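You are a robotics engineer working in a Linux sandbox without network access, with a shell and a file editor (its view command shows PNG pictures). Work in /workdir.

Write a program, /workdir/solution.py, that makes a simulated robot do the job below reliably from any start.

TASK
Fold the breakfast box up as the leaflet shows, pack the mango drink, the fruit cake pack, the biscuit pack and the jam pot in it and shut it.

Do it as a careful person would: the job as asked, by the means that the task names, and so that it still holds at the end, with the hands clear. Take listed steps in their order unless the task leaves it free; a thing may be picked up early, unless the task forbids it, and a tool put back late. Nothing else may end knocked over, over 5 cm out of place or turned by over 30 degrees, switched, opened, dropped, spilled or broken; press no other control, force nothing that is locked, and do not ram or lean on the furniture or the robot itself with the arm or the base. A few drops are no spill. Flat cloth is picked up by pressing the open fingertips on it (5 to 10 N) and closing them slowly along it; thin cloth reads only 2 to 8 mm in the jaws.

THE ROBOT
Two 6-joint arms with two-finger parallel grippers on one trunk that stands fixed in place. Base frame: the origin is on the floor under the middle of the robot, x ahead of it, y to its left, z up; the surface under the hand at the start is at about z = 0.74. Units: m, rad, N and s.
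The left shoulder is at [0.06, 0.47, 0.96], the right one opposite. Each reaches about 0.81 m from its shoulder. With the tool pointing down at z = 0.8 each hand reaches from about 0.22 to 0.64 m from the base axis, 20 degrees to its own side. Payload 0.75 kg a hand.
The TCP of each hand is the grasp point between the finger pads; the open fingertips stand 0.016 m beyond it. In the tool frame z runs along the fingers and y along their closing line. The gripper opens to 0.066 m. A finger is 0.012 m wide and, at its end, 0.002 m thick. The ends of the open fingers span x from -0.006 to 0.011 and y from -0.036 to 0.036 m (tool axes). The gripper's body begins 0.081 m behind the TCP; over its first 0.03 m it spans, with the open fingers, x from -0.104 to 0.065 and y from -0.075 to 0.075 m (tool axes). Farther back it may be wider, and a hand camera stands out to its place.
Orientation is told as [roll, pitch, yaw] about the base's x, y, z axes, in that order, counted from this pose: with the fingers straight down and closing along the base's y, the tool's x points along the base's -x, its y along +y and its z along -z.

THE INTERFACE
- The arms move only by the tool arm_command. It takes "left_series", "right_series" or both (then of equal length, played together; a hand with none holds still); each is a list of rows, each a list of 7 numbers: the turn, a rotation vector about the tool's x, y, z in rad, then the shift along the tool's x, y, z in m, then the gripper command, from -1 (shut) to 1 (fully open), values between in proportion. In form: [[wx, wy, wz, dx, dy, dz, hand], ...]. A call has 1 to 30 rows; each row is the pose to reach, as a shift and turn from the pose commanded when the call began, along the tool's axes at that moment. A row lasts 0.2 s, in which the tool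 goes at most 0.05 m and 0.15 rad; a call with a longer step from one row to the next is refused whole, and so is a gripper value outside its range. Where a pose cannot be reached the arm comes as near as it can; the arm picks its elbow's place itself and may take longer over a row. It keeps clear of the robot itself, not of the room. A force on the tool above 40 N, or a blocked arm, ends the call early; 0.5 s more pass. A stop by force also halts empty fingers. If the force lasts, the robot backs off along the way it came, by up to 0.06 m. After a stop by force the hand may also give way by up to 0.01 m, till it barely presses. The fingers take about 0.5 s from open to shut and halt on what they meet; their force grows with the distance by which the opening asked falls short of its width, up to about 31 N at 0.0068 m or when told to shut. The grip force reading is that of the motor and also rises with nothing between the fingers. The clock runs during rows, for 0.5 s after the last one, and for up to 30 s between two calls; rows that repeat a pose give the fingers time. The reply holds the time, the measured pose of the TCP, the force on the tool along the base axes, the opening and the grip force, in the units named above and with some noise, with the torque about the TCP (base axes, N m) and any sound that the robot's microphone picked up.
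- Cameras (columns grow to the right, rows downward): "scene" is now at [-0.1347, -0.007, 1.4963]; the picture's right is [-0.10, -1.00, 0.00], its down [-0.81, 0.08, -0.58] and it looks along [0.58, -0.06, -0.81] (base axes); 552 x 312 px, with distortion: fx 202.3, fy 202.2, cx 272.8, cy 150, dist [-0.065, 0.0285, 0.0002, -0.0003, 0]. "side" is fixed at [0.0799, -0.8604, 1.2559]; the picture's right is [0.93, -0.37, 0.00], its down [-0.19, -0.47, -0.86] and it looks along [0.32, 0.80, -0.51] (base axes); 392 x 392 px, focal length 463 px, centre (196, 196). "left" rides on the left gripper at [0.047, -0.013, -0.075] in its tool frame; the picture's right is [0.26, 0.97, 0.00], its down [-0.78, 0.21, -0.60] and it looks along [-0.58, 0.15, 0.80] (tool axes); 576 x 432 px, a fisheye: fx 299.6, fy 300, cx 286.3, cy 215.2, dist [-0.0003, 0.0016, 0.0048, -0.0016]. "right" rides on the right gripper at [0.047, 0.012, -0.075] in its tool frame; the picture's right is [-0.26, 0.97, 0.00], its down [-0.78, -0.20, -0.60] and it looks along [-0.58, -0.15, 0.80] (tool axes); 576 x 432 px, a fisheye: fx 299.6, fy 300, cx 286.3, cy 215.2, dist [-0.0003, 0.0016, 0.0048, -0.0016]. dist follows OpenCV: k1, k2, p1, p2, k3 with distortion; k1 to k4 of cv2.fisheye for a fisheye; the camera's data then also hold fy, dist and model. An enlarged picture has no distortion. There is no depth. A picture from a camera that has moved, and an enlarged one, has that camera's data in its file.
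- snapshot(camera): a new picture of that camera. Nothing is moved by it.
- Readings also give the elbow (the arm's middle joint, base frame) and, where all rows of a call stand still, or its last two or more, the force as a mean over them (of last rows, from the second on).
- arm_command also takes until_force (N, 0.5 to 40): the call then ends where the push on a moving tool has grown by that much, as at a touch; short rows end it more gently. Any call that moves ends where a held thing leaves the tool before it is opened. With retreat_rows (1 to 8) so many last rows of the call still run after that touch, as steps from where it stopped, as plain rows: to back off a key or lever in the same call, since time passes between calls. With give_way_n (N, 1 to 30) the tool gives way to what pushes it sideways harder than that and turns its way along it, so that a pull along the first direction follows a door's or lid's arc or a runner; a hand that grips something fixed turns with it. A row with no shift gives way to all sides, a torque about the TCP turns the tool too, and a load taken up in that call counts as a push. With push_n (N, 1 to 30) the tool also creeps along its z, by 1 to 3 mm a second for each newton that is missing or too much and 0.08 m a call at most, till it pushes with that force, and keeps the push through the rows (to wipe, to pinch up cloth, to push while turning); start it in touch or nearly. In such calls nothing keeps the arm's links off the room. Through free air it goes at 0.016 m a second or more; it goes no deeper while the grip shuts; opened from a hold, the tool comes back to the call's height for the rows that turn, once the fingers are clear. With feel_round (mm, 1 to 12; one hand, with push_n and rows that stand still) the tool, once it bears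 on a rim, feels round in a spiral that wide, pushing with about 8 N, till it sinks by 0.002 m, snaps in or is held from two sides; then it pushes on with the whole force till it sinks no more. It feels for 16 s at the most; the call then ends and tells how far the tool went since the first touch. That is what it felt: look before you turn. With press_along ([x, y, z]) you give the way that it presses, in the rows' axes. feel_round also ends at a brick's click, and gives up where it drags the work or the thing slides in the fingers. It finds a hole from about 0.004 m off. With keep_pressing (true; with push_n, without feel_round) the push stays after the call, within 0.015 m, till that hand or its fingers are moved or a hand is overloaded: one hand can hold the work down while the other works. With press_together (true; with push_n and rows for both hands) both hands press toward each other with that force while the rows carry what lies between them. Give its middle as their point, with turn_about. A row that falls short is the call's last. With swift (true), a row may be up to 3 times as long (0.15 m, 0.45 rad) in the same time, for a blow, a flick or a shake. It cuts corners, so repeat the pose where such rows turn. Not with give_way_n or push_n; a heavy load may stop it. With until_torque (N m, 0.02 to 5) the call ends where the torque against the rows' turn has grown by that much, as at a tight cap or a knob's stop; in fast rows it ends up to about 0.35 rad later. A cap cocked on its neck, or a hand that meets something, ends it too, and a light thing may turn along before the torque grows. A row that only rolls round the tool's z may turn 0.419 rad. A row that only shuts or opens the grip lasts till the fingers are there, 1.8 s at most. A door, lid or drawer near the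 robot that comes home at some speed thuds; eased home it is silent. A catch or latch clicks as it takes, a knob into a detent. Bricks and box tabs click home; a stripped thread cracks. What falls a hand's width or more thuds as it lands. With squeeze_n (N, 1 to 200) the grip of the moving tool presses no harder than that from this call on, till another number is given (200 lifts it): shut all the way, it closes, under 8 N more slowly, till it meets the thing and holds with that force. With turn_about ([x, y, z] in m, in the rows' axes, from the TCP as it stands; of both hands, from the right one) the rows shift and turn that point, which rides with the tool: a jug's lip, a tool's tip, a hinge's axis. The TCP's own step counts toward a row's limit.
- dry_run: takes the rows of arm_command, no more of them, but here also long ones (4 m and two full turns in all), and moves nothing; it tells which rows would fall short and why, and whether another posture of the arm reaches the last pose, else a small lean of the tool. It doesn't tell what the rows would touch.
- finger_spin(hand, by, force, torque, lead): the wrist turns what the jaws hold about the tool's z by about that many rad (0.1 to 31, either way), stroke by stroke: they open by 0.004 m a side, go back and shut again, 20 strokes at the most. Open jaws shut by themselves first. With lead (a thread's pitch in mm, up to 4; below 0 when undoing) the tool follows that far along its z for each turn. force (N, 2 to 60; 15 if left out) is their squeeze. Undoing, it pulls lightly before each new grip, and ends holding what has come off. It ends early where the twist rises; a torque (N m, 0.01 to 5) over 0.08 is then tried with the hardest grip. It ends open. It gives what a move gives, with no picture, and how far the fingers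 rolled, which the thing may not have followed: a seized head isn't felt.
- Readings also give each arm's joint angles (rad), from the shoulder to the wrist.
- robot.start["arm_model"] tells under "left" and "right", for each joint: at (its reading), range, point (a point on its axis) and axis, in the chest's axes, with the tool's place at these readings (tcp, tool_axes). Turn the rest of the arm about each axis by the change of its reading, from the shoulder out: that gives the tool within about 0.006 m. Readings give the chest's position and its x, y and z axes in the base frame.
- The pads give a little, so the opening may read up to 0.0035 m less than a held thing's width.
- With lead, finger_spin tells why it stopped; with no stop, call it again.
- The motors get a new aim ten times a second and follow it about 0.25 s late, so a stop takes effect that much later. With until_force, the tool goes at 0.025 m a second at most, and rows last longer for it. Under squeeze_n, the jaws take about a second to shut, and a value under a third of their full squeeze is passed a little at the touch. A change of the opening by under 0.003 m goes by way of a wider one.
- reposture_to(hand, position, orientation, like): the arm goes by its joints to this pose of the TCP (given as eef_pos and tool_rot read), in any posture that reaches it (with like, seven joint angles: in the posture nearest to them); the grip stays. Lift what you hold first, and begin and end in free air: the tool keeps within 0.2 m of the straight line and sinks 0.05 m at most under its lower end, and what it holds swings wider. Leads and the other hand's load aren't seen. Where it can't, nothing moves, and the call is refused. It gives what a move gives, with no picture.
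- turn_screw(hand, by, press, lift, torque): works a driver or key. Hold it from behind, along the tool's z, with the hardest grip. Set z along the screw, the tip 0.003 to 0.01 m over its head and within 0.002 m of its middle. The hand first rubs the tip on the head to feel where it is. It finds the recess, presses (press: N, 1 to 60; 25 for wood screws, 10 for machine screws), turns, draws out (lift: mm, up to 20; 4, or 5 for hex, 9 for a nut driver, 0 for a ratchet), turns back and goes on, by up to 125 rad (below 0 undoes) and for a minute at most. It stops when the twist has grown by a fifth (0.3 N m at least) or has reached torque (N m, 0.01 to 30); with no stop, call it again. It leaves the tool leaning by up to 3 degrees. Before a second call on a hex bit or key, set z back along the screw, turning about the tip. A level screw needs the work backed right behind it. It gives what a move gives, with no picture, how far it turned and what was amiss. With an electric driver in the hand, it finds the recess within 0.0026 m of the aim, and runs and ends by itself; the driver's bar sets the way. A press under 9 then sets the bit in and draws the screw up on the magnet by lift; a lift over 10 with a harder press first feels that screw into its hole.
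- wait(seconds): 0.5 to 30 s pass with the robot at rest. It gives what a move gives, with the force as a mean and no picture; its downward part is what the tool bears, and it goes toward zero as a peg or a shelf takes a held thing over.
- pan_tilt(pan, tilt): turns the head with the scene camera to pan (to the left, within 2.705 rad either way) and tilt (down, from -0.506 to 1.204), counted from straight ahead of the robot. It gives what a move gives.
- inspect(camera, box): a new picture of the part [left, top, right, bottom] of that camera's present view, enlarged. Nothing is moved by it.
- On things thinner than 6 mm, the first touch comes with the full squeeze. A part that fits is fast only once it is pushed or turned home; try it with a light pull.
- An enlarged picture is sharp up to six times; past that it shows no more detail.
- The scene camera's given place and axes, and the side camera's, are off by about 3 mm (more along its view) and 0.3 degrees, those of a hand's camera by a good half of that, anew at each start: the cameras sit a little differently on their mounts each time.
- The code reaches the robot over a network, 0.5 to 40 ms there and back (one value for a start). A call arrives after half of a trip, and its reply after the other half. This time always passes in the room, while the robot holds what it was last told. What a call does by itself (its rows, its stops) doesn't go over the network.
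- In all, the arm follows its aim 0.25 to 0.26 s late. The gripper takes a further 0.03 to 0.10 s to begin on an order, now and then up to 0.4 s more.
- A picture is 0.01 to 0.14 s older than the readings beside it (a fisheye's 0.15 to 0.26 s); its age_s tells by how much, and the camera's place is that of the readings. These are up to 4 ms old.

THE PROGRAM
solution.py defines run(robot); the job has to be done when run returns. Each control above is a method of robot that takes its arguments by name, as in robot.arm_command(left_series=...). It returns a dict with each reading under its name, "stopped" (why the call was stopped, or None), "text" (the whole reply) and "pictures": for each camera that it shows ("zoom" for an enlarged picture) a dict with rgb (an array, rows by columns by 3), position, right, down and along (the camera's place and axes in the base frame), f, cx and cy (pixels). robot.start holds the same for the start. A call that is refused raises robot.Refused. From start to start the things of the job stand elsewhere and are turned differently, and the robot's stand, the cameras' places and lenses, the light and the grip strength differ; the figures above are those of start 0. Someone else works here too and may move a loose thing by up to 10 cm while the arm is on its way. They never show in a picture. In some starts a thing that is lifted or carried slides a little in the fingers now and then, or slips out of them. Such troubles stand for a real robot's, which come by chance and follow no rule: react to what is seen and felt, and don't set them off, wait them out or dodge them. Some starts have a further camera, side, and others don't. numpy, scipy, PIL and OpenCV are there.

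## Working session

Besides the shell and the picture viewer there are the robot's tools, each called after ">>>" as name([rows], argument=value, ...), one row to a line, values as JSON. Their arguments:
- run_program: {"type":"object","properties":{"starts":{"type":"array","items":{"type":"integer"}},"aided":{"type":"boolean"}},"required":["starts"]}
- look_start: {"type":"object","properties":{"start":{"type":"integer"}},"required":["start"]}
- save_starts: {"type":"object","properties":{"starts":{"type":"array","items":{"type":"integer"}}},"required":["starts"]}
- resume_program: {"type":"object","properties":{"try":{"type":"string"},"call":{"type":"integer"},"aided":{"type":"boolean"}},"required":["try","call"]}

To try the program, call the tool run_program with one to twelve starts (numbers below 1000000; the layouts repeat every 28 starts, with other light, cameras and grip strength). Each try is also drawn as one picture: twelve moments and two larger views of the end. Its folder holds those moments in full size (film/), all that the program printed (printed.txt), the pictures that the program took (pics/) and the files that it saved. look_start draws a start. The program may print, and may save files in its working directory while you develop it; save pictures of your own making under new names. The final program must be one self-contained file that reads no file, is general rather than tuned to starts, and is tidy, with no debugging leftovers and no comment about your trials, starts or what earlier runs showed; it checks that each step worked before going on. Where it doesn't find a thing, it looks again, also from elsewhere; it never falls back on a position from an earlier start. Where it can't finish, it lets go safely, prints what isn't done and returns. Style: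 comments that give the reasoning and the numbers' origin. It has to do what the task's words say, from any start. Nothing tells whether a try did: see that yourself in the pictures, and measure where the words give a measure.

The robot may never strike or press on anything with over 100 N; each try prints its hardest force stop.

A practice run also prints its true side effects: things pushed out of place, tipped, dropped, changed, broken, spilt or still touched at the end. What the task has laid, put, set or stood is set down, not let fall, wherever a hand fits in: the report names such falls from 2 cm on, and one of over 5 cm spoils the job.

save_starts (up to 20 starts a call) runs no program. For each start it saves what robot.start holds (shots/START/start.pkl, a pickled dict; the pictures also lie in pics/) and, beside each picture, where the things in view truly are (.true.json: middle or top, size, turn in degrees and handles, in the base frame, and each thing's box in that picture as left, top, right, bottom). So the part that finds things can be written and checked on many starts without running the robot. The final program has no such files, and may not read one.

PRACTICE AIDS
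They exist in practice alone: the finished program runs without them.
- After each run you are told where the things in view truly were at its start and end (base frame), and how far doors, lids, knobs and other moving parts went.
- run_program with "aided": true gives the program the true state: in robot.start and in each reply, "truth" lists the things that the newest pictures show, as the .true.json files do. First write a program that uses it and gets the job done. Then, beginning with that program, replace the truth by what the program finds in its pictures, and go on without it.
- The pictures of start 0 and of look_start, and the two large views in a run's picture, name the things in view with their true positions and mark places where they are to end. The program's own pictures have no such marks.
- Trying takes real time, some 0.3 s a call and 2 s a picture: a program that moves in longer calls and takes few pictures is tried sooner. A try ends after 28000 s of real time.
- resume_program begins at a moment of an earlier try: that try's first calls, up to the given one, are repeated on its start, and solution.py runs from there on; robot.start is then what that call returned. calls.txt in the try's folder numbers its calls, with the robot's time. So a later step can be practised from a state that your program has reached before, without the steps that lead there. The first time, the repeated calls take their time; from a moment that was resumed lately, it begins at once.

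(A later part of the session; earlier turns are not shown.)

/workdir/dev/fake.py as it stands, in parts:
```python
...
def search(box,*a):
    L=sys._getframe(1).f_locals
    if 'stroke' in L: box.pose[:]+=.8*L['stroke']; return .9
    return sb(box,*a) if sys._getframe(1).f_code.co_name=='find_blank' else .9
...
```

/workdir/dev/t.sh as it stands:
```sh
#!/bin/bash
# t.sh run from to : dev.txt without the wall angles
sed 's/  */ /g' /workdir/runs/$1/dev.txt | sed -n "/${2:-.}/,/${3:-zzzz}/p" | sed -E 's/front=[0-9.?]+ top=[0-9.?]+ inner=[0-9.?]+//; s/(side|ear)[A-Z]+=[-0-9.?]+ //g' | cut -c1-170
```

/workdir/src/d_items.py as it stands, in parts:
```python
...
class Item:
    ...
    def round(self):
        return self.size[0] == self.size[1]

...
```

```bash
cd /workdir && sed 's/  */ /g' runs/055_start8/dev.txt | sed -n '/^braced/,$p' | sed -E 's/err\[[^]]*\]//' | cut -c1-190 | head -48; echo; sed 's/  */ /g' runs/055_start3/dev.txt | sed -n '/^braced/,/MARK roll_front/p' | sed -E 's/err\[[^]]*\]//' | cut -c1-190
```

```text
braced 169 277.6 r [-80.6 44.6 12.6] F [-2. -0. 15.] 42.9 sideR=77.4 sideL=92.0 earBR=89.3 earBL=94.2 earFR=86.0? earFL=84.6 
 located (214, 0.008)
 side 93.72679039407797
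 located (240, 0.009)
felt 175 282.8 l [ 3. -197.2 -0.8] F [ 12. -11. 7.] 66.1 sideR=77.3 sideL=92.0 earBR=89.3 earBL=94.2 earFR=86.0 earFL=84.6 
hooked 177 287.1 l [ 1.7 -197.6 3. ] F [-5. -4. -3.] 66.1 front=1.9 sideR=77.3 sideL=91.9 earBR=89.3 earBL=94.1 earFR=85.9 earFL=84.7 
arc 178 290.4 l [ 1.9 -183.2 48.6] F [ 4. -8. -3.] 66.1 front=15.4 top=14.0 inner=12.7 sideR=77.3 sideL=91.2 earBR=89.3 earBL=94.1 earFR=85.9 earFL=85.4 
up 179 293.4 l [ 1.8 -122.1 81.9] F [ 0. -3. -4.] 66.1 front=63.5 top=8.0 inner=6.8 sideR=77.3 sideL=92.0 earBR=89.3 earBL=94.1 earFR=85.9 earFL=88.8 
has front 183 298.2 l [ -0.7 -100.7 52. ] F [-7. 5. -0.] 2.3 front=77.7 top=-1.2 sideR=77.1 sideL=92.0 earBR=89.3 earBL=94.1 earFR=86.3 earFL=89.3 
bent 185 304.1 l [ 0.3 -137.6 17.9] F [ 4. -3. 6.] 2.3 front=18.0 top=88.9 inner=4.3 sideR=77.1 sideL=92.0 earBR=89.3 earBL=94.1 earFR=86.3 earFL=89.3 
back 186 307.1 l [ 1.4 -102.7 50.9] F [ 6. -7. 4.] 16.7 front=66.5 top=30.2 inner=-1.1 sideR=77.1 sideL=92.0 earBR=89.3 earBL=94.1 earFR=86.3 earFL=89.3 
MARK fold_front11 187 308.6 front=39.0 top=34.6 sideR=77.1 sideL=92.0 earBR=89.3 earBL=94.1 earFR=86.3 earFL=89.3 
 located (207, 0.008)
backed 190 314.3 l [ 2.5 -91.1 42.6] F [ 8. -11. 5.] 42.2 front=90.5 top=53.5 inner=3.1 sideR=77.9 sideL=91.9 earBR=89.3 earBL=94.1 earFR=102.3 earFL=90.1 
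(95, 6) 191 316.0 l [ 2.3 -69.7 39.3] F [ 7. -11. 10.] 50.2 front=90.3 top=68.8 inner=25.4 sideR=86.5 sideL=92.0 earBR=89.3 earBL=94.1 earFR=107.5 earFL=90.1 
(72, 0) 192 317.5 l [ 3.5 -70.9 49.1] F [-8. -0. -5.] 49.0 front=90.5 top=64.0 inner=14.6 sideR=83.7 sideL=91.9 earBR=89.3 earBL=94.1 earFR=101.0 earFL=90.1 
123 193 319.8 l [ 8.6 -49.5 32.6] F [ 3. -4. 6.] 45.2 front=90.0 top=70.0 inner=54.5 sideR=87.0 sideL=91.7 earBR=89.3 earBL=94.1 earFR=93.3 earFL=89.6 
 !! 194 row 10 (left hand): the held thing left the tool 
rolled 195 323.8 l [ 2.7 -64.5 13.7] F [ 5. -12. 2.] 25.5 front=90.6 top=60.8 inner=100.0 sideR=87.1 sideL=91.7 earBR=89.2 earBL=94.1 earFR=91.7 earFL=93.0 
pinched 196 325.7 l [ 0.8 -84.4 17.9] F [-8. 9. -7.] 9.1 front=90.5 top=64.6 inner=115.2 sideR=88.1 sideL=91.7 earBR=89.2 earBL=94.1 earFR=89.9 earFL=89.9 
seated 200 335.2 l [ 2.1 -92.9 16.4] F [-3. 3. 25.] 8.4 front=90.3 top=64.0 inner=115.7 sideR=88.1 sideL=91.7 earBR=89.2 earBL=94.1? earFR=89.8 earFL=89.8 
seated 202 340.4 l [ -0.1 -92.5 16.2] F [-5. 5. 26.] 8.4 front=90.2 top=67.1 inner=112.9 back=1? sideR=88.2 sideL=88.2 earBR=89.0? earBL=94.1? earFR=89.8 earFL=89.8 
seated 204 344.9 l [ -0.6 -92. 16.3] F [-4. 4. 21.] 8.4 front=90.1 top=67.6 inner=112.3 sideR=88.2 sideL=88.2 earBR=89.0? earBL=94.1? earFR=89.7 earFL=89.7 
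seated 206 350.0 l [ 0.3 -92.7 16.1] F [ 1. 1. 19.] 8.4 front=90.0 top=71.4 inner=108.8 back=1? sideR=88.4 sideL=88.4 earBR=89.0? earBL=94.1? earFR=89.6 earFL=89.6 
Trying again: the tabs do not click into their slots.
 located (38, 0.093)
Trying again: the box is not where it was.
 located (184, 0.069)
 missing [ -5. -12. 4.]
braced 226 378.4 r [-81.4 43.9 12.8] F [-12. -10. 16.] 44.1 front=50.6 top=38.7 inner=69.1 sideR=77.4 sideL=92.0 earBR=88.5 earBL=94.1 earFR=86.3? earFL=88.7 
 located (160, 0.07)
 side 93.88272453515978
 located (293, 0.008)
backed 230 384.2 l [ 1.5 -90.1 50.8] F [ 10. -12. 12.] 41.8 front=90.5 top=30.2 inner=60.3 sideR=79.1 sideL=92.0 earBR=88.5 earBL=94.1 earFR=112.9 earFL=90.0 
(95, 6) 231 385.9 l [ 3.6 -68.8 38.8] F [ 8. -10. 11.] 50.5 front=90.5 top=23.2 inner=76.8 sideR=80.5 sideL=92.0 earBR=88.5 earBL=94.1 earFR=95.4 earFL=90.0 
 !! 232 row 3 (left hand): the held thing left the tool 
(72, 0) 233 388.1 l [ 4.5 -69.2 43. ] F [-7. 1. -7.] 49.4 front=90.5 top=30.9 inner=67.8 sideR=80.8 sideL=92.0 earBR=88.5 earBL=94.1 earFR=93.7 earFL=90.0 
116 234 390.4 l [ 2.9 -46.9 37.1] F [ 2. -5. 10.] 46.0 front=90.5 top=26.8 inner=93.4 sideR=82.3 sideL=92.0 earBR=88.5 earBL=94.1 earFR=92.0 earFL=90.0 
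 !! 235 row 8 (left hand): the held thing left the tool 
140 236 394.6 l [ 9.9 -52.8 18. ] F [ 5. -4. 0.] 36.9 front=88.2 top=46.9 inner=97.7 sideR=85.9 sideL=91.9 earBR=88.5 earBL=94.1 earFR=89.4 earFL=89.6 
rolled 237 396.9 l [ 2.7 -65.6 12.7] F [ 14. -16. 0.] 23.6 front=90.5 top=55.9 inner=107.7 sideR=87.3 sideL=91.8 earBR=88.5 earBL=94.1 earFR=91.2 earFL=90.8 
pinched 238 398.8 l [ 0.7 -82.6 15.4] F [-4. 7. -1.] 9.1 front=90.5 top=60.4 inner=119.1 sideR=87.8 sideL=91.8 earBR=88.5 earBL=94.1 earFR=90.0 earFL=90.0 
seated 242 408.3 l [ 2.1 -91.7 14.6] F [-3. 3. 25.] 8.4 front=90.4 top=63.0 inner=116.7 back=1? sideR=88.0 sideL=91.7 earBR=88.5? earBL=94.1 earFR=89.9 earFL=89.9 
seated 244 413.7 l [ -0.6 -90.3 14.4] F [-3. 3. 20.] 8.4 front=90.1 top=66.8 inner=113.1 sideR=88.2 sideL=88.2 earBR=88.5? earBL=94.1? earFR=89.7 earFL=89.7 
seated 246 418.9 l [ 0.2 -91.2 15.7] F [ 1. -1. 22.] 8.4 front=90.1 top=66.6 inner=113.3 back=1? sideR=88.2 sideL=88.2 earBR=88.5? earBL=94.1? earFR=89.7 earFL=89.7 
seated 248 423.9 l [ -0.7 -91. 15.7] F [-3. 3. 26.] 8.4 front=90.0 top=71.8 inner=108.4 back=1? sideR=88.4 sideL=88.4 earBR=88.5? earBL=94.0? earFR=89.6 earFL=89.6 
Trying again: the tabs do not click into their slots.
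 located (252, 0.013)

braced 183 288.4 r [-79.5 42.9 12.4] F [-12. -9. 14.] 41.6 sideR=76.8 sideL=91.0 earBR=88.9 earBL=89.4 earFR=83.5? earFL=84.7 
 located (212, 0.009)
 side 92.77310236721533
 located (239, 0.009)
felt 189 293.4 l [ 2. -197.5 -0.3] F [ 8. -12. 11.] 66.1 sideR=76.8 sideL=90.9 earBR=88.9 earBL=89.4 earFR=83.5 earFL=84.7 
hooked 191 297.7 l [ 2. -196.2 2.8] F [-7. -3. -4.] 66.1 front=2.4 sideR=76.8 sideL=90.8 earBR=88.9 earBL=89.4 earFR=83.5 earFL=84.7 
arc 192 301.1 l [ 2.3 -181.9 48.5] F [ 1. -5. -3.] 66.1 front=18.2 top=11.4 inner=10.2 sideR=76.8 sideL=90.8 earBR=88.9 earBL=89.4 earFR=83.5 earFL=84.7 
up 193 304.1 l [ 1.6 -119.8 82.7] F [ 7. -7. 1.] 66.1 front=64.9 top=7.4 inner=6.3 sideR=76.8 sideL=90.4 earBR=88.9 earBL=89.4 earFR=83.5 earFL=88.4 
has front 197 309.0 l [ -1.2 -101.3 53.6] F [-7. 5. 1.] 2.1 front=76.5 inner=-1.6 sideR=75.5 sideL=90.6 earBR=88.9 earBL=89.4 earFR=85.4 earFL=89.0 
bent 199 314.9 l [ 0. -138.1 16.5] F [ 4. -2. 5.] 2.1 front=13.7 top=88.3 inner=8.7 sideR=75.4 sideL=90.6 earBR=88.8 earBL=89.4 earFR=83.8 earFL=85.3 
back 200 318.0 l [ 0.8 -103.7 49.2] F [ 3. -6. 1.] 19.2 front=62.5 top=39.7 inner=-1.3 sideR=75.4 sideL=90.5 earBR=88.8 earBL=89.4 earFR=83.8 earFL=88.3 
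MARK fold_front11 201 320.4 front=35.5 top=42.1 sideR=75.4 sideL=90.5 earBR=88.8 earBL=89.4 earFR=83.8 earFL=86.6 
 located (207, 0.008)
backed 204 326.3 l [ 1.3 -92.6 42.2] F [ 8. -13. 6.] 42.0 front=90.7 top=53.0 inner=2.1 sideR=75.7 sideL=90.4 earBR=88.8 earBL=89.4 earFR=104.3 earFL=95.1 
(95, 6) 205 328.0 l [ 1.7 -71.6 37.6] F [ 4. -10. 8.] 50.4 front=90.7 top=84.4 inner=7.8 sideR=89.3 sideL=90.3 earBR=88.8 earBL=89.4 earFR=113.4 earFL=96.4 
(72, 0) 206 329.6 l [ 2.5 -71.5 49.2] F [-4. -1. -5.] 49.7 front=90.6 top=69.2 inner=5.1 sideR=84.4 sideL=90.4 earBR=88.8 earBL=89.4 earFR=101.4 earFL=92.3 
121 207 332.6 l [ 10. -48.8 33.6] F [ 3. -1. 4.] 48.3 front=90.5 top=97.7 inner=19.1 sideR=91.4 sideL=90.5 earBR=88.8 earBL=89.4 earFR=93.4 earFL=92.2 
 !! 208 row 4 (left hand): the held thing left the tool 
 !! 209 row 5 (left hand): the held thing left the tool 
rolled 210 337.0 l [ 3.6 -64. 14. ] F [ 11. -17. 2.] 25.5 front=90.5 top=96.7 inner=60.6 sideR=90.0 sideL=90.3 earBR=88.7 earBL=89.3 earFR=90.0 earFL=90.0 
pinched 211 338.9 l [ 2.7 -84.8 18.2] F [-5. 8. -0.] 9.1 front=90.4 top=69.6 inner=110.5 sideR=88.3 sideL=91.0 earBR=88.7 earBL=89.3 earFR=89.9 earFL=89.9 
seated 215 348.9 l [ 2.4 -90.7 18.8] F [ 5. -5. 30.] 8.0 front=90.1 top=67.5 inner=112.5 sideR=88.2 sideL=90.9 earBR=88.7? earBL=89.3? earFR=89.7 earFL=89.7 
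 !! 217 {'heard': 'click, click'}
seated 217 358.7 l [ -0.8 -89.5 18.8] F [-2. -0. 23.] 8.8 front=89.9 top=80.0 inner=100.5 sideR=88.8 sideL=88.8 earBR=88.7? earBL=89.3? earFR=89.6 earFL=89.6 
MARK roll_front12 218 360.7 front=89.5 top=79.8 inner=99.2 back=-1? sideR=88.8 sideL=88.8 earBR=88.7? earBL=89.3? earFR=89.6 earFL=89.6 
```

```bash
cd /workdir && for d in runs/052_* runs/053_* runs/055_*; do echo -n "$(basename $d | sed s/_start/:/) "; sed 's/  */ /g' $d/dev.txt | sed -n '/^bent/,/MARK roll_front\|Trying/p' | python3 -c "
import sys,re
o=[]
for l in sys.stdin:
    t=l.split()[0] if l.split() else ''
    m=re.search(r'top=([-\d.]+)',l); i=re.search(r'inner=([-\d.]+)',l)
    if 'click' in l and '!!' in l: o.append('C'*l.count('click'))
    elif t in('bent','MARK','(95,','rolled','pinched','seated') and m:
        z=re.search(r'\[ ?[-\d.]+ +([-\d.]+) +([-\d.]+) ?\] F \[ ?[-\d.]+ +([-\d.]+) +([-\d.]+) ?\] ([\d.]+)',l)
        o.append(t[0]+str(round(float(m.group(1))))+('/'+str(round(float(i.group(1)))) if i and t in('(95,','rolled') else '')+(f'(y{z.group(1)[1:]} z{z.group(2)})' if t=='seated' else ''))
print(' '.join(o))"; done
```

```text
052:12 b92 M44 (86/8 r97/60 p70 CC s81(y90.8 z18.6) M80 M81 M81 M81 M80 M80
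052:2 b88 M42 (85/8 r95/63 p69 s75(y92.1 z20.4) CC s80(y90.4 z26.7) M80 M80 M80 M80 M80 M80 M80 M80 M80
052:21 
052:22 b91 M42 (84/10 r94/63 p70 s75(y88.7 z21.) CC s80(y88.8 z11.8) M80 M80 M80 M79 M79 M79 M79 M79 M79
052:4 b92 M42 (90/10 r98/59 p70 s75(y90.9 z18.3) CC s80(y89.1 z22.) M80 M80 M80 M80 M79 M79 M79 M79 M79
052:6 b92 M44 (71/31 r89/71 p70 s72(y92.1 z11.3) CC s80(y90.2 z15.4) M80 M82 M82 M82 M81
053:0 b88 M41 (90/11 r97/60 p69 s78(y91.1 z15.7) CC s81(y88.8 z20.9) M81
053:12 b82 M39 (61/14 r97/60 p70 s75(y90.1 z18.5) CC s80(y87.5 z23.7) M80
053:15 b90 M44 (70/25 r91/69 p70 s70(y92. z12.5) CC s80(y88.9 z17.) M80
053:2 b92 M44 (70/24 r96/61 p70 s71(y92. z18.2) s77(y89.6 z22.8) CC s81(y88.3 z22.) M80
053:21 b89 M43 (72/23 r87/70 p70 s73(y90.1 z22.) CC s80(y88.6 z25.2) M79
053:27 b88 M41 (70/24 r88/72 p69 s76(y92.5 z16.5) CC s80(y91.7 z17.6) M79
053:6 b94 M44 (90/10 r96/61 p70 s75(y90.6 z16.5) CC s81(y87.7 z21.8) M81
053:9 b87 M40 (69/25 r91/69 p70 s70(y93.5 z12.8) s78(y90.3 z21.6) CC s80(y90.8 z24.9) M79
055:1 b94 M44 (70/26 r91/69 p69 s70(y92.8 z17.8) CC s81(y90.4 z18.1) M80
055:10 b90 M44 (70/24 r92/68 p70 s71(y94.3 z13.8) s80(y91.4 z25.2) CC M79
055:11 b88 M42 (69/25 r77/85 p70 s76(y90.6 z13.5) s80(y93.2 z2.6) CC s80(y90.8 z17.7) M79
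055:12 b87 M41 (70/29 r91/68 p69 s77(y90.7 z11.7) CC s80(y88.6 z16.7) M79
055:13 b90 M42 (70/25 r90/69 p70 s77(y92.2 z15.4) CC s81(y89.2 z22.1) M80
055:14 b93 M44 (70/25 r96/62 p70 CC s80(y89.7 z16.1) M79
055:16 b91 M43 (70/24 r95/63 p69 CC s80(y91.7 z14.5) M79
055:3 b88 M42 (84/8 r97/61 p70 s68(y90.7 z18.8) CC s80(y89.5 z18.8) M80
055:5 b91 M42 (70/24 r94/64 p69 CC s80(y89.8 z16.6) M79
055:6 b94 M44 (72/38 r95/63 p69 s72(y90.6 z17.9) s76(y88.5 z25.1) CC s80(y89.7 z22.) M80
055:7 b90 M43 (88/9 r98/59 p70 CC s80(y90.4 z13.2) M80
055:8 b89 M35 (69/25 r61/100 p65 s64(y92.9 z16.4) s67(y92.5 z16.2) s68(y92. z16.3) s71(y92.7 z16.1)
```

```bash
cd /workdir && cat src/h_pack.py src/d_items.py
```

```text
# Where the food is looked for: what the two arms can reach, and a little more.
REACHED = (0.15, 0.75, -0.72, 0.72)
# Height of the fingertips over the table while they grip food that lies on it.
GRIP_Z = 8.0
# The edge of the plate that the arms stand on, and the far side of the work place, where the leaflet stands.
PLATE = np.array([(0.2, y, z) for y in np.arange(-0.7, 0.7, 0.01) for z in (0.8, 0.82, 0.845)])
LEAFLET = np.array([(0.65, y, z) for y in np.arange(-0.22, 0.22, 0.01) for z in np.arange(0.76, 1.0, 0.02)])


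def elbow_room(tip, R, gap, points):
    """The least distance in mm of these points from the hand: its rail, bracket, camera and fingers."""
    g = 500 * gap
    parts = [(-35, 35, -75, 75, -127, -97), (-106, -30, -25, 25, -141, -91), (27, 63, -33, 33, -111, -76)]
    for width, thickness, start, end in ((6, 4, -16, 0), (11, 11, -41, -16), (20, 28, -97, -41)):
        parts += [(-width, width, g, g + thickness, start, end), (-width, width, -g - thickness, -g, start, end)]
    low, high = np.reshape(parts, (-1, 3, 2)).transpose(2, 0, 1)
    mm = ((points - tip) @ R * 1000)[:, None]
    outside = np.maximum(low - mm, mm - high)
    return (np.linalg.norm(np.maximum(outside, 0), axis=-1) + np.minimum(outside.max(-1), 0)).min(initial=50)


class Packer(LidFolder):
    def recognise(self, item, view, radius, limit):
        x, y, _ = item.pose
        found = item.sightings(view, (x - radius, x + radius, y - radius, y + radius))
        self.note(item, found)
        if found and found[0][0] < limit:
            item.misfit, item.pose, item.size = found[0][0], np.array(found[0][1]), found[0][2]
            return True
        return False

    def lies_still(self, item, arm):
        """Whether the hand's camera finds the item about where it was thought to be."""
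        misfit, pose, size = item.misfit, item.pose, item.size
        if not self.recognise(item, self.hand_view(arm), 0.13, 12):
            raise Failed(f'the {item.name} is not under the hand')
        turned = 0 if item.round() else (item.pose[2] - pose[2] + np.pi / 2) % np.pi - np.pi / 2
        item.pose[2] = pose[2] + turned
        still = np.linalg.norm(item.pose[:2] - pose[:2]) < 0.016 and abs(turned) < 0.25
        # Glare on the wrapper takes a part off the coloured patch; the earlier estimate is then the better one.
        if still and item.misfit > max(5, misfit):
            item.misfit, item.pose, item.size = misfit, pose, size
        return still

    def spot(self, item):
        """Looks for the item in the head's picture, then closely at each likely place."""
        for _, pose, _ in item.sightings(self.scene, REACHED)[:4:2]:
            item.pose = np.array(pose)
            if self.recognise(item, self.head_view(block(200, 300, 40) / 1000 + [*pose[:2], TABLE]), 0.12, 7.5):
                return True
        return False

    def survey(self, items):
        """Finds these items; the arms make way, and at last their own cameras search, if one is hidden."""
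        missing = list(items)
        for place in (None, (0.33, 0.13, 1.03), (0.3, 0.45, 1.0), (0.45, 0.62, 1.0)):
            if place:
                self.travel({arm: [self.free(arm, *place)] for arm in self.arms}, height=self.headroom())
            self.look_around()
            missing = [item for item in missing if not self.spot(item)]
            if not missing:
                return
        for place in ((x, y, 0.95) for y in (0.55, 0.35, 0.15) for x in (0.28, 0.44)):
            self.move({arm: [self.free(arm, *place)] for arm in self.arms}, hold=2)
            for arm in self.arms:
                view = self.hand_view(arm)
                for item in list(missing):
                    item.pose = np.array([arm.tip[0] + 0.1, arm.tip[1], 0])
                    if self.recognise(item, view, 0.22, 9):
                        missing.remove(item)
            if not missing:
                return
        raise Failed(f'the {missing[0].name} is nowhere to be seen')

    def inside(self, item):
        return abs(self.box.local([*item.pose[:2], TABLE])).max() < 90

    def obstacles(self, item):
        return np.concatenate(self.box.rims() + [other.outline() for other in self.items if other is not item])

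    def gripping(self, pose, z, gap, flip, pitch, lean=0):
        """A waypoint over food at this pose, with the fingers closing across it."""
        R = hand(np.degrees(pose[2]) + flip) @ spin(X, lean) @ spin(Y, pitch)
        return np.array([*pose[:2], TABLE + z / 1000]), R, gap / 1000

    def plan_grip(self, item, goals, z):
        """Chooses the arm, how it takes the item and the goal, for most room and reach at both ends."""
        points, width = np.r_[self.obstacles(item), PLATE, LEAFLET], item.size[1]

        def ease(arm, pose, z, *style):
            low, high = (self.gripping(pose, height, *style) for height in (z, 175))
            near = points[np.linalg.norm(points - low[0], axis=1) < 0.2]
            return min(elbow_room(*low, near) + 3, 50 * arm.margin(*low[:2]), 50 * arm.margin(*high[:2]))

        options = []
        for arm in self.arms:
            for pitch in (0, -10, 10, -20, 20, -30, 30):
                take = max((min(ease(arm, item.pose, GRIP_Z, gap, flip, pitch, lean), 0.6 * (gap - width))
                            - abs(lean) / 4, gap, flip, pitch, lean)
                           for flip in range(0, 360, 30 if item.round() else 180)
                           for gap in (OPEN, width + 8) for lean in (0, -10, 10))
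                put = max((min(ease(arm, goal, z, width + 8, flip, pitch), 12), -k, flip)
                          for k, goal in enumerate(goals) for flip in (0, 180))
                options.append((min(take[0], put[0]) + 0.2 * (take[0] + put[0]) - abs(pitch) / 10,
                                (arm, take[1:], goals[-put[1]], (put[2], pitch))))
        score, plan = max(options, key=lambda option: option[0])
        self.note('plan', (round(float(score), 1), plan[0].name, plan[1], plan[3]))
        return plan

    def take(self, item, goals, z):
        """Grips the item once the hand's camera has seen it lie still under the fingers; returns the plan."""
        for _ in range(4):
            plan = arm, (gap, *style), _, _ = self.plan_grip(item, goals, z)
            inside = self.inside(item)
            hover = self.gripping(item.pose, 66 if inside else item.size[2] + 25, OPEN, *style)
            near = np.linalg.norm(hover[0] - arm.tip) < 0.05
            self.travel({arm: [hover] * 2, self.other(arm): self.parked(self.other(arm))},
                        height=70 if near else self.headroom())
            if self.lies_still(item, arm):
                break
        else:
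            raise Failed(f'the {item.name} does not lie still')
        try:
            heights = max(item.size[2] + 12, 62 * inside), GRIP_Z + CARD * inside
            self.move({arm: [self.gripping(item.pose, height, gap, *style) for height in heights]}, step=0.012)
        except OutOfReach:
            if arm.tip[2] > TABLE + (item.size[2] - 9) / 1000:
                raise
        self.move({arm: [(*arm.aim, 0.0)]}, hold=5, squeeze_n=item.squeeze)
        self.say(arm, 'gripped')
        if not -8 < 1000 * arm.opening - item.size[1] < 4:
            raise Failed(f'the {item.name} is not rightly in the fingers')
        return plan

    def headway(self, item, tip, R, points):
        """The least height of the fingertips that takes the item over these points, even if it slides down to them."""
        length, width, height = np.divide(item.size, 1000)
        points = points[np.linalg.norm((points - tip)[:, :2], axis=1) < 0.2]
        across = unit(R[:, 1] * [1, 1, 0])
        under = (abs((points - tip) @ np.c_[np.cross(UP, across), across]) < [length / 2 + 0.02, width / 2 + 0.015]).all(1)
        z = points[under, 2].max(initial=TABLE) + height + 0.008
        while elbow_room([*tip[:2], z], R, width, np.r_[points, PLATE]) < 6:
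            z += 0.01
        return z

    def route(self, arm, item, end, R):
        """Waypoints that carry the item to above end: as low as the things on the way allow, with one rise and one descent."""
        start, points = arm.aim[0], self.obstacles(item)
        shares = np.linspace(0, 1, max(int(np.linalg.norm(end - start) / 0.025) + 2, 10))
        poses = list(zip(start + np.outer(shares, end - start), arm.turning(arm.aim, (end, R), np.minimum(3 * shares, 1))))
        z = np.pad([self.headway(item, *pose, points) for pose in poses], 1, 'edge')
        z = np.minimum(np.maximum.accumulate(z)[2:], np.maximum.accumulate(z[::-1])[:1:-1])
        return [(np.array([*tip[:2], height]), axes, 0.0) for (tip, axes), height in zip(poses, z)]

    def convey(self, item, goals, floor=0):
        """Picks the item up and sets it down at one of the goals, on a floor so many mm over the table."""
        arm, _, goal, style = self.take(item, goals, GRIP_Z + floor)
        width = arm.opening
        end, R, _ = self.gripping(goal, 1000 * (arm.aim[0][2] - TABLE) + floor - CARD * self.inside(item), 0, *style)
        path = self.route(arm, item, end, R)
        for leg, step in ((path[:1], 0.012), (path[1:], 0.028), ([(end, R, 0.0)], 0.012)):
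            self.move({arm: leg}, step=step, carrying=True)
            if arm.opening < width - 0.008:
                raise Failed(f'the {item.name} has slipped out')
        self.say(arm, 'put')
        item.pose, item.misfit, short = goal, 0, arm.tip[2] - end[2]
        self.move({arm: [(*arm.aim, min(width + 0.011, OPEN / 1000))]}, hold=2, squeeze_n=200)
        self.move({arm: [self.raised(arm, 75)] * 2}, step=0.02)
        self.lies_still(item, arm)
        if short > 0.02:
            raise Failed(f'the {item.name} has not come down')

    def slot(self, item):
        """The item's place in the box: the jam and the biscuits toward the right arm, the others lengthwise beside them."""
        x, yaw, ys = {'jam pot': (-42, 90, (57, -44)), 'biscuit pack': (38, 0, (49, -41)),
                      'mango drink': (-42, 90, (-17, 32)), 'fruit cake pack': (38, 90, (-22, 33))}[item.name]
        return np.array([*self.box.point((x, ys[self.fore is self.right], 0))[:2], self.box.pose[2] + np.radians(yaw)])

    def take_stock(self):
        self.park()
        self.survey(self.items)
        self.locate(creases=['back'] if self.box.angles['back'] else [])

    def stow(self, item):
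        self.locate(creases=['back'])
        if (abs(self.place(*PLACES['packing']) - self.box.pose) > [0.035, 0.05, 0.25]).any():
            self.grip_wall()
            self.carry(*PLACES['packing'])
            self.release_wall()
            self.take_stock()
        self.park()
        self.survey([item])
        self.convey(item, [self.slot(item)], CARD)
        self.locate(creases=['back'])
        # Clear of where the wings and the flap come down.
        x, y, _ = self.box.local(item.outline()).T
        self.note('lies', np.round([abs(x).max(), y.min(), y.max()]))
        if abs(x).max() > 92 or y.min() < -82 or y.max() > 95:
            raise Failed(f'the {item.name} is in the way of the lid')


def block(length, width, height):
    return np.array([(x * length / 2, y * width / 2, z * height) for x in (-1, 1) for y in (-1, 1) for z in (0, 1)])


def pack_shapes(length, width, height):
    return [(size, block(*size)) for size in ((length, width, height), (length, height, width))]


def pot_shapes(across, height, lid):
    ring = [(across / 2 * np.cos(a), across / 2 * np.sin(a)) for a in np.radians(np.arange(0, 360, 15))]
    return [((across, across, height), np.array([(x, y, z) for x, y in ring for z in (height - lid, height)])),
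            ((height, across, across),
             np.array([(x, y, z + across / 2) for y, z in ring for x in (height / 2 - lid, height / 2)]))]


COMPASS = np.array([(np.cos(a), np.sin(a)) for a in np.radians(np.arange(0, 360, 10))])


class Item:
    def __init__(self, name, shapes, colour, squeeze):
        self.name, self.shapes, self.colour, self.squeeze = name, shapes, colour, squeeze
        self.size = shapes[0][0]
        self.pose, self.misfit = None, np.inf

    def round(self):
        return self.size[0] == self.size[1]

    def outline(self):
        """Points along the upper rim and halfway down, in the base frame."""
        rim = COMPASS * self.size[0] / 2 if self.round() else dotted(block(*self.size)[[0, 2, 6, 4], :2].tolist())[0]
        points = np.concatenate([np.c_[rim, np.full(len(rim), share * self.size[2])] for share in (0.5, 1)])
        return points @ turn(UP, self.pose[2]).T / 1000 + [*self.pose[:2], TABLE]

    def sightings(self, view, area):
        """For each patch of this item's colour: (misfit in mm, pose, size as it lies)."""
        grid = table_grid(*area, 0.001)
        uv = view.project(grid)
        red, yellow, light = (sample(image, uv) for image in (view.red, view.yellow, view.rgb.max(0)))
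        mask = (self.colour(red, yellow) & (light > 0.2)).astype(np.uint8)
        mask = cv2.morphologyEx(mask, cv2.MORPH_OPEN, np.ones((3, 3), np.uint8))
        count, labels = cv2.connectedComponents(cv2.dilate(mask, np.ones((9, 9), np.uint8)))
        hidden = cv2.dilate(cv2.erode(((light < 0.36) & (labels == 0)).astype(np.uint8), np.ones((5, 5), np.uint8)),
                            np.ones((19, 19), np.uint8))
        found = []
        for k in range(1, count):
            patch = (labels == k) & (mask > 0)
            if not 300 < patch.sum() < 30000:
                continue
            points = grid[patch][:, :2]
            reach = points @ COMPASS.T
            extent, cut = reach.max(0), hidden[patch][reach.argmax(0)] > 0
            pixel = 1000 * np.linalg.norm(grid[patch].mean(0) - view.pose()[0]) / view.picture['f']
            for order, (size, shape) in enumerate(self.shapes):
                def misfit(pose):
                    corners = shape @ turn(UP, pose[2]).T / 1000 + [*pose[:2], TABLE]
                    over = ((view.shadow(corners) @ COMPASS.T).max(0) - extent) * 1000 + pose[3] * pixel
                    return np.r_[np.where(cut & (over > 0), 0.1 * over, over), 4 * (pose[3] - 1.3)]

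                best = min((least_squares(misfit, [*points.mean(0), yaw, 1], x_scale=[0.01, 0.01, 0.3, 1], ftol=1e-4)
                            for yaw in np.arange(0, 6.2, 1.05)), key=lambda result: result.cost)
                found.append((np.sqrt(np.mean(best.fun ** 2)) + 0.7 * order + 4 * cut.mean(), tuple(best.x[:3]), size))
        return sorted(found)


def orange(red, yellow):
    return (red > 0.3) & (yellow > 0.52) & (red > 0.31 * yellow)


def wine(red, yellow):
    return (red > 0.3) & (yellow < 0.6 * red)


def blue(red, yellow):
    return (red < -0.16) & (yellow < -0.16)


def gold(red, yellow):
    return (yellow > 0.45) & (abs(red) < 0.12 + 0.14 * yellow)


def breakfast():
    return [Item('jam pot', pot_shapes(43, 35, 8), gold, 14),
            Item('biscuit pack', pack_shapes(75, 45, 26), blue, 5),
            Item('mango drink', pack_shapes(84, 46, 33), orange, 14),
            Item('fruit cake pack', pack_shapes(80, 50, 32), wine, 4.5)]
```

```bash
cd /workdir && dev/t.sh 055_start10 "MARK calib" "MARK set_aside4" | head -30; echo ==11; dev/t.sh 055_start11 | grep -B7 -A6 "Trying" | head -20; echo ==16;  dev/t.sh 055_start16 | grep -B4 -A9 "Trying again: the near wing"
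```

```text
MARK calibrate1 23 21.8 err[-0.8 -0.4 -0. ]
 see jam p 1.5 [ 361. -502. 68.] err [-3. 3.] 29 tilt 0
 see biscu 2.4 [ 370. -357. 313.] err [-2. 3.] 0 tilt 0
 see mango 2.5 [298. 474. 60.] err [ 0. -4.] 0 tilt 0
 see fruit 2.2 [511. 346. 198.] err [-1. -3.] 0 tilt 0
 located (187, 0.01)
MARK take_stock2 30 29.2 err[-0.7 -0.7 -0.1]
MARK set_aside3 30 29.2 err[-0.7 -0.7 -0.1]
 plan (16.9, 'right', (66.0, 180, 0, 0), (180, 0))
 see biscu 4.4 [ 364. -358. 311.] err [45. -2.] 3 tilt 0
 !! 33 row 5 (right hand): the force on the tool passed its limit at 51 N (the readings are from after the stop) 
Trying again: stopped in row 5 (right hand): the force on the tool passed its limit at 51 N (the readings are from after the stop).
 see jam p 1.5 [ 361. -502. 308.] err [-3. 3.] 89 tilt 0
 see biscu 2.6 [ 318. -354. 307.] err [-1. 2.] -1 tilt 0
 see mango 2.6 [298. 474. 240.] err [ 0. -4.] 0 tilt 0
 see fruit 2.1 [511. 346. 198.] err [-1. -3.] 0 tilt 0
 plan (16.1, 'right', (66.0, 180, 0, 0), (180, 0))
 see biscu 3.4 [ 319. -355. 308.] err [-0. 1.] 0 tilt 0
gripped 49 53.9 r [228.9 362. 6.5] F [-0. -1. 5.] 44.5 err[0.5 0.3 0. ]
put 52 59.7 r [152.5 479.6 6.3] F [-1. -1. 3.] 44.5 err[0.5 0.3 0. ]
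 see biscu 2.5 [ 437. -431. 0.] err [-1. 0.] 0 tilt 0
MARK set_aside4 55 62.5 err[0.5 0.3 0. ]
==11
 lies [74. 27. 74.]
MARK stow20 286 527.2  back=23.3 flap=58.7? wingR=89.5 wingL=88.7? err[1.5 3.9 0. ]
 located (195, 0.015)
 see mango 2.7 [347. 475. 219.] err [0. 1.] -1 tilt 0
 plan (6.0, 'left', (66.0, 0, 0, 0), (0, 0))
 see mango 3.3 [356. 478. 40.] err [-46. -7.] -1 tilt 0
gripped 294 541.3 l [ 41.6 -458. 6.2] F [-1. 0. 2.] 0.0  back=23.3 lid=-1.1 flap=58.7 wingR=89.5 wingL=88.7 err[1.6 4. 0.1]
Trying again: the mango drink is not rightly in the fingers.
 located (230, 0.018)
 see mango 2.7 [441. 493. 222.] err [-0. 1.] 0 tilt 0
 plan (6.1, 'left', (66.0, 180, 0, 0), (0, 0))
 see mango 7.1 [443. 502. 395.] err [ 2. 10.] -7 tilt 0
gripped 308 562.5 l [ -43.4 -474.6 7.1] F [-0. -0. 5.] 45.8  back=23.3 lid=-1.1 flap=58.7 wingR=89.5 wingL=88.7 err[ 1.4 4.1 -0. ]
put 313 577.9 l [-39.1 -19.7 10.1] F [-2. 1. 3.] 45.8  back=23.3 lid=-1.1? flap=58.7? wingR=89.5? wingL=88.7? err[ 1.3 4. -0. ]
==16
upright 208 360.6 r [ -1.2 83.9 213.3] F [3. 9. 3.] 2.2  back=70? lid=26.1 flap=-1.6 err[-6. -8.1 -0. ]
MARK raise_lid13 209 364.3  back=25? lid=11.9 flap=-1.3 err[-5. -6.9 0. ]
 located (126, 0.02)
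has near wing 215 381.2 r [125.4 162.7 175.8] F [-1. -5. -2.] 0.0  back=-1? lid=21.4? flap=-1.2? wingR=1.4 err[-4.7 -6.5 -0.6]
Trying again: the near wing is not between the fingers.
 located (168, 0.025)
has front wall 225 401.0 l [ 1.9 -89.9 16.6] F [ 2. -3. 6.] 8.3  back=6.0? lid=22.2? flap=-1.2 wingR=1.4? err[ 2.4 -6.6 -0.2]
 located (104, 0.027)
has near wing 231 416.7 r [124.8 164.2 174.4] F [-0. -3. -0.] 2.6  back=33? lid=42.8 flap=-1.1 wingR=3.1 err[1.1 0.1 0.1] tilt 1
over 234 428.3 r [ 64.5 155.8 179.8] F [-2. -1. 1.] 2.9  back=29? lid=44.3 flap=-21.8 wingR=148.3 err[-0.8 -3.7 0.9] tilt 2
 located (85, 0.03)
 doubt ({'near wing': 0}, 1, 5369)
MARK fold_wing14 236 432.4  back=29? lid=44.3? flap=-21.8? wingR=86.6 err[-2.1 -1.2 0. ] tilt 2
 located (106, 0.036)
```

```bash
cd /workdir && cat > dev/moved.py <<'E'
import sys,glob,pickle,numpy as np
np.set_printoptions(precision=0,suppress=True)
for d in sys.argv[1:]:
    first,L=pickle.load(open(d+'/log.pkl','rb')); last={}
    for k,e in enumerate(L):
        if not e: continue
        n,a,r,_=e
        if 'left_eef_pos' in r: rd=r
        for t in r.get('truth') or []:
            if t['name'] in('jam pot','biscuit pack','mango drink','fruit cake pack'):
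                c=np.array(t['centre']); p=last.get(t['name'])
                dist=min((np.linalg.norm(c-rd[s+'_eef_pos']),s) for s in('left','right'))
                if p is not None and np.linalg.norm(c-p[0])>.005 and rd[dist[1]+'_finger_gap']>.06 and rd['time_s']-p[2]<60:
                    print(d[5:],t['name'][:5],'calls',p[1],k+1,n,'t',p[2],rd['time_s'],'moved',(c-p[0])*1000,'dist',round(dist[0]*1000))
                last[t['name']]=c,k+1,rd['time_s']
E
python3 dev/moved.py runs/053_* runs/055_* 2>&1 | cut -c1-130 | head -40; dev/t.sh 055_start16 "MARK fold_wing14" "MARK set_out" | head -20
```

```text
053_start12 biscu calls 361 362 arm_command t 642.0 643.6 moved [-1.  6.  0.] dist 80
053_start12 jam p calls 361 362 arm_command t 642.0 643.6 moved [-1.  7.  0.] dist 70
053_start15 mango calls 283 284 arm_command t 501.6 505.4 moved [ 42. -55.   0.] dist 88
053_start15 mango calls 285 286 arm_command t 505.4 509.5 moved [ 18. -22.   0.] dist 69
053_start2 fruit calls 345 346 arm_command t 609.7 611.1 moved [ 0.  0. -5.] dist 10
053_start21 biscu calls 345 346 arm_command t 601.2 605.8 moved [0. 5. 0.] dist 121
053_start21 jam p calls 345 346 arm_command t 601.2 605.8 moved [0. 5. 0.] dist 117
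053_start21 biscu calls 347 348 arm_command t 608.3 609.9 moved [ 0. 11.  0.] dist 89
053_start6 biscu calls 285 286 arm_command t 507.1 511.6 moved [ -34. -240.    0.] dist 241
053_start6 jam p calls 285 286 arm_command t 507.1 511.6 moved [ -34. -235.    0.] dist 238
053_start6 biscu calls 286 287 arm_command t 511.6 512.8 moved [ -3. -21.   0.] dist 230
053_start6 jam p calls 286 287 arm_command t 511.6 512.8 moved [ -3. -21.   0.] dist 225
053_start6 biscu calls 287 288 arm_command t 512.8 515.0 moved [ -3. -22.   0.] dist 220
053_start6 jam p calls 287 288 arm_command t 512.8 515.0 moved [ -3. -23.   0.] dist 213
055_start1 mango calls 300 301 arm_command t 536.3 541.4 moved [-28.  29.   0.] dist 68
055_start1 mango calls 301 302 arm_command t 541.4 542.1 moved [-36.  38.   0.] dist 106
055_start1 biscu calls 337 338 arm_command t 607.7 610.3 moved [18. 13.  0.] dist 127
055_start1 jam p calls 337 338 arm_command t 607.7 610.3 moved [19. 22.  0.] dist 124
055_start10 biscu calls 30 31 arm_command t 29.2 33.4 moved [-53.   4.   0.] dist 75
055_start11 mango calls 290 291 arm_command t 532.2 535.9 moved [46.  9.  0.] dist 74
055_start11 mango calls 291 292 snapshot t 535.9 535.9 moved [9. 2. 0.] dist 81
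055_start11 mango calls 292 293 arm_command t 535.9 537.8 moved [39.  7.  0.] dist 87
055_start13 biscu calls 342 343 arm_command t 605.9 610.5 moved [0. 6. 0.] dist 121
055_start14 biscu calls 342 343 arm_command t 607.6 610.4 moved [17. 11.  0.] dist 122
055_start14 jam p calls 342 343 arm_command t 607.6 610.4 moved [19. 16.  0.] dist 119
055_start16 biscu calls 334 335 arm_command t 601.6 606.1 moved [5. 9. 0.] dist 137
055_start16 jam p calls 334 335 arm_command t 601.6 606.1 moved [ 6. 11.  0.] dist 130
055_start16 biscu calls 335 336 arm_command t 606.1 608.1 moved [14.  7.  0.] dist 136
055_start16 jam p calls 335 336 arm_command t 606.1 608.1 moved [13. 11.  0.] dist 131
055_start3 fruit calls 333 334 arm_command t 581.3 582.6 moved [ 0. -1. -5.] dist 13
055_start5 biscu calls 43 44 arm_command t 58.9 60.2 moved [-32. -44.   0.] dist 75
055_start5 biscu calls 45 46 arm_command t 60.2 62.4 moved [ -8. -10.   0.] dist 64
055_start5 jam p calls 333 334 arm_command t 584.5 589.0 moved [1. 5. 0.] dist 117
055_start7 biscu calls 328 329 arm_command t 588.9 591.7 moved [18. 12.  0.] dist 131
055_start7 jam p calls 328 329 arm_command t 588.9 591.7 moved [20. 18.  0.] dist 122
055_start7 biscu calls 329 330 arm_command t 591.7 593.6 moved [ 3. -4.  0.] dist 161
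MARK fold_wing14 236 432.4  back=29? lid=44.3? flap=-21.8? wingR=86.6 err[-2.1 -1.2 0. ] tilt 2
 located (106, 0.036)
has far wing 242 446.1 r [-123.6 195.3 158.8] F [1. 3. 0.] 2.6  back=28? lid=37.9 flap=-9.3 wingR=86.6? wingL=3.1 err[ 3.5 -1.3 -0.1] tilt 2
over 245 457.4 r [-63.6 187.1 164.6] F [-4. -2. -0.] 2.2  back=23? lid=37.9 flap=-19.9 wingR=86.6? wingL=150.6 err[-0.5 -1.5 -1.9] tilt 2
 located (129, 0.016)
 doubt ({'far wing': 0}, 0, 0)
MARK fold_wing15 247 461.3  back=23? lid=37.9? flap=-19.9? wingR=86.6? wingL=87.9 err[ 0.4 -0.3 -0.9] tilt 2
 located (126, 0.017)
has flap 253 474.9 r [ 0.1 174.7 221.5] F [-2. -3. 0.] 1.9  back=31? lid=46.0 flap=-8.0 wingR=86.6? wingL=87.9 err[ 1.9 -1.7 0.5] tilt 1
over 255 480.4 r [ 1.2 301.3 65.7] F [2. 4. 3.] 1.9  back=-5? lid=16.5 flap=107.7 wingR=86.6 wingL=87.8 err[3.9 0.7 0.4] tilt 2
 located (106, 0.023)
 doubt ({'flap': 0}, 0, 3826)
MARK fold_flap16 257 483.7  back=-1? lid=25.3 flap=58.1 wingR=86.6? wingL=87.8 err[ 2. 0.6 -2.2] tilt 2
MARK set_out17 259 486.9  back=3? lid=24.3 flap=58.1 wingR=86.6 wingL=87.8? err[ 3.6 -5.4 0.3]
```

```bash
cd /workdir && for s in 1 7 14 16 6 3 10; do echo "== $s"; sed 's/  */ /g' runs/055_start$s/dev.txt | grep -E "^upright|MARK raise_lid|^has (near|far) wing|^has flap|MARK set_out" | sed -E 's/front=[0-9.?]+ top=[0-9.?]+ inner=[0-9.?]+//; s/err\[.*//; s/ [0-9]+ [0-9.]+ ([lr] \[[^]]*\] F \[[^]]*\] [0-9.]+)?//; s/wing[RL]=[-0-9.?]+//g; s/side[RL]=[-0-9.?]+//g; s/earF[RL]=[-0-9.?]+//g; s/  */ /g' | head -7; done
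```

```text
== 1
upright back=64? lid=33.1 flap=-2.7 earBR=90.1? earBL=87.6? 
MARK raise_lid13 back=22? lid=13.6 flap=-1.1 earBR=90.1 earBL=87.6? 
has near wing back=48? lid=25.6 flap=-1.1 earBR=90.1? earBL=87.6? 
has far wing back=40? lid=19.7 earBR=90.1? earBL=87.8? 
has flap back=46? lid=27.9 flap=-5.1 earBR=90.1? earBL=87.8? 
MARK set_out17 back=15? lid=12.6 flap=57.7 earBR=90.1? earBL=87.8? 
upright back=32.4 lid=80.2 flap=57.7? earBR=75.7? earBL=92.6 
== 7
upright back=71? lid=25.3 earBR=91.0? earBL=91.9? 
MARK raise_lid13 back=24? lid=9.4 earBR=91.0? earBL=91.9 
has near wing back=56? lid=15.9 earBR=91.0? earBL=91.9? 
has far wing back=44? lid=14.8 flap=1.1 earBR=91.0? earBL=91.9? 
has flap back=53? lid=20.4 flap=-3.9 earBR=91.0? earBL=91.9? 
MARK set_out17 back=19? lid=8.6 flap=57.8 earBR=91.0? earBL=91.9? 
upright back=38.7 lid=75.1 flap=57.8? earBR=78.2? earBL=90.2 
== 14
upright back=70? lid=26.3 flap=-1.9 earBR=89.1? earBL=87.8? 
MARK raise_lid13 back=24? lid=10.7 flap=-1.3 earBR=89.1 earBL=87.8? 
has near wing back=54? lid=18.5 flap=-1.2 earBR=89.1? earBL=87.8? 
has far wing back=43? lid=16.2 earBR=89.0? earBL=88.6? 
has flap back=49? lid=22.1 flap=-3.3 earBR=89.0? earBL=88.5? 
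MARK set_out17 back=17? lid=10.1 flap=57.9 earBR=89.0? earBL=88.5? 
upright back=38.0 lid=74.8 flap=57.9? earBR=84.1 earBL=88.5? 
== 16
upright back=70? lid=26.1 flap=-1.6 earBR=89.7? earBL=89.6? 
MARK raise_lid13 back=25? lid=11.9 flap=-1.3 earBR=89.7 earBL=89.6? 
has near wing back=-1? lid=21.4? flap=-1.2? earBR=89.7 earBL=89.6 
has near wing back=33? lid=42.8 flap=-1.1 earBR=89.6? earBL=89.5? 
has far wing back=28? lid=37.9 flap=-9.3 earBR=89.6? earBL=89.5? 
has flap back=31? lid=46.0 flap=-8.0 earBR=89.5? earBL=89.5? 
MARK set_out17 back=3? lid=24.3 flap=58.1 earBR=89.5? earBL=89.5? 
== 6
upright back=72? lid=23.8 earBR=91.9? earBL=89.9? 
MARK raise_lid13 back=25? lid=8.7 earBR=91.9? earBL=89.9 
has near wing back=56? lid=16.4 earBR=91.9? earBL=89.9? 
has far wing back=45? lid=14.0 flap=1.3 earBR=91.9? earBL=89.8? 
has flap back=53? lid=18.9 flap=-2.9 earBR=91.9? earBL=89.8? 
MARK set_out17 back=19? lid=7.9 flap=58.1 earBR=91.9? earBL=89.8? 
upright back=76.6 lid=23.3 flap=58.0? earBR=91.8 earBL=89.7 
== 3
upright back=80? lid=13.0 earBR=88.3? earBL=89.0? 
MARK raise_lid13 back=27? earBR=88.9 earBL=89.0? 
has near wing back=62? lid=5.3 earBR=88.9? earBL=89.0? 
has far wing back=53? lid=4.4 earBR=88.8? earBL=88.9? 
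has flap back=63? lid=6.0 earBR=88.8? earBL=88.9? 
MARK set_out17 back=25? flap=59.1 earBR=88.8? earBL=88.9? 
upright back=62.7 lid=44.2 flap=58.9? earBR=87.2 earBL=87.2 
== 10
upright back=80? lid=13.2 earBR=90.5? earBL=91.2? 
MARK raise_lid13 back=27? earBR=90.5? earBL=91.2 
has near wing back=62? lid=5.2 earBR=90.5? earBL=91.2? 
has far wing back=54? lid=3.7 earBR=90.5? earBL=91.2? 
has flap back=63? lid=6.1 earBR=90.5? earBL=91.1? 
MARK set_out17 back=26? flap=59.1 earBR=90.5? earBL=91.1? 
upright back=86.0 lid=6.9 flap=59.1? earBR=89.3 earBL=91.1 
```

```bash
cd /workdir && cat > /tmp/b.py <<'E'
import pickle,numpy as np
np.set_printoptions(precision=1,suppress=True,linewidth=200)
for run,ks in (('055_start1',(218,219,220,221)),('055_start7',(213,214,215,216)),('055_start10',(213,214,215,216,330,331))):
    L=pickle.load(open(f'/workdir/runs/{run}/log.pkl','rb'))[1]
    for k in ks:
        T={t['name'][14:]:t for t in L[k-1][2]['truth'] if 'box' in t['name']}
        B=T['']; y=np.radians(B['yaw']); ax=np.array([[np.cos(y),np.sin(y),0],[-np.sin(y),np.cos(y),0],[0,0,1]])
        o=np.array([*B['centre'][:2],.74])
        print(run[9:],k,'cz',B['centre'][2],'tilt',B['tilt'],*[f"{n}:{T[n]['now']} {(ax@(T[n]['pivot']-o)*1000)[1:]}" for n in('front wall','right side','back wall','lid','lid flap') if n in T])
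E
python3 /tmp/b.py
```

```text
1 218 cz 0.783 tilt 27 front wall:89.6 [-81.8   1. ] right side:88.7 [ 0.2 43. ] lid:-1.1 [127.9 106. ] lid flap:0.0 [286.4 175. ]
1 219 cz 0.742 tilt 0 front wall:90.2 [-91.2   2. ] right side:88.8 [-0.  1.] lid:31.5 [123.8  42. ] lid flap:-2.6 [143.4 213. ]
1 220 cz 0.742 tilt 0 front wall:90.1 [-92.2   2. ] right side:88.9 [-1.  1.] lid:33.1 [113.6  47. ] lid flap:-2.7 [ 93.2 219. ]
1 221 cz 0.742 tilt 0 front wall:90.0 [-92.   2.] right side:88.9 [-0.  2.] lid:13.6 [139.1  21. ] lid flap:-1.1 [279.3 121. ]
7 213 cz 0.783 tilt 27 front wall:89.6 [-81.8   1. ] right side:88.8 [ 0.2 43. ] lid:-0.8 [127.9 106. ] lid flap:0.0 [286.1 176. ]
7 214 cz 0.741 tilt 0 front wall:90.0 [-92.2   2. ] right side:88.8 [-1.  1.] lid:22.9 [117.7  45. ] lid flap:0.0 [140.2 217. ]
7 215 cz 0.741 tilt 0 front wall:90.1 [-92.2   2. ] right side:88.8 [-1.  1.] lid:25.3 [108.5  50. ] lid flap:0.0 [ 91. 222.]
7 216 cz 0.742 tilt 0 front wall:90.0 [-91.2   2. ] right side:88.8 [-0.  2.] lid:9.4 [138.1  23. ] lid flap:0.0 [281.5 120. ]
10 213 cz 0.783 tilt 27 front wall:89.7 [-81.6   1. ] right side:88.7 [-0.5 43. ] lid:-0.7 [127.5 106. ] lid flap:0.0 [285.4 178. ]
10 214 cz 0.742 tilt 0 front wall:90.0 [-91.8   3. ] right side:88.8 [-0.5  2. ] lid:13.8 [111.4  49. ] lid flap:0.0 [138.7 220. ]
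10 215 cz 0.742 tilt 0 front wall:90.0 [-91.8   3. ] right side:88.8 [-0.5  2. ] lid:13.2 [100.  52.] lid flap:0.0 [ 87.7 224. ]
10 216 cz 0.742 tilt 0 front wall:89.9 [-91.8   2. ] right side:88.8 [0.2 2. ] lid:-0.6 [136.9  25. ] lid flap:0.1 [290.1 104. ]
10 330 cz 0.741 tilt 0 front wall:89.6 [-92.   1.] back wall:86.0 [91.  1.] lid:6.9 [95. 52.]
10 331 cz 0.741 tilt 0 front wall:89.6 [-92.   1.] back wall:90.5 [91.  1.] lid:31.3 [91. 52.]
```

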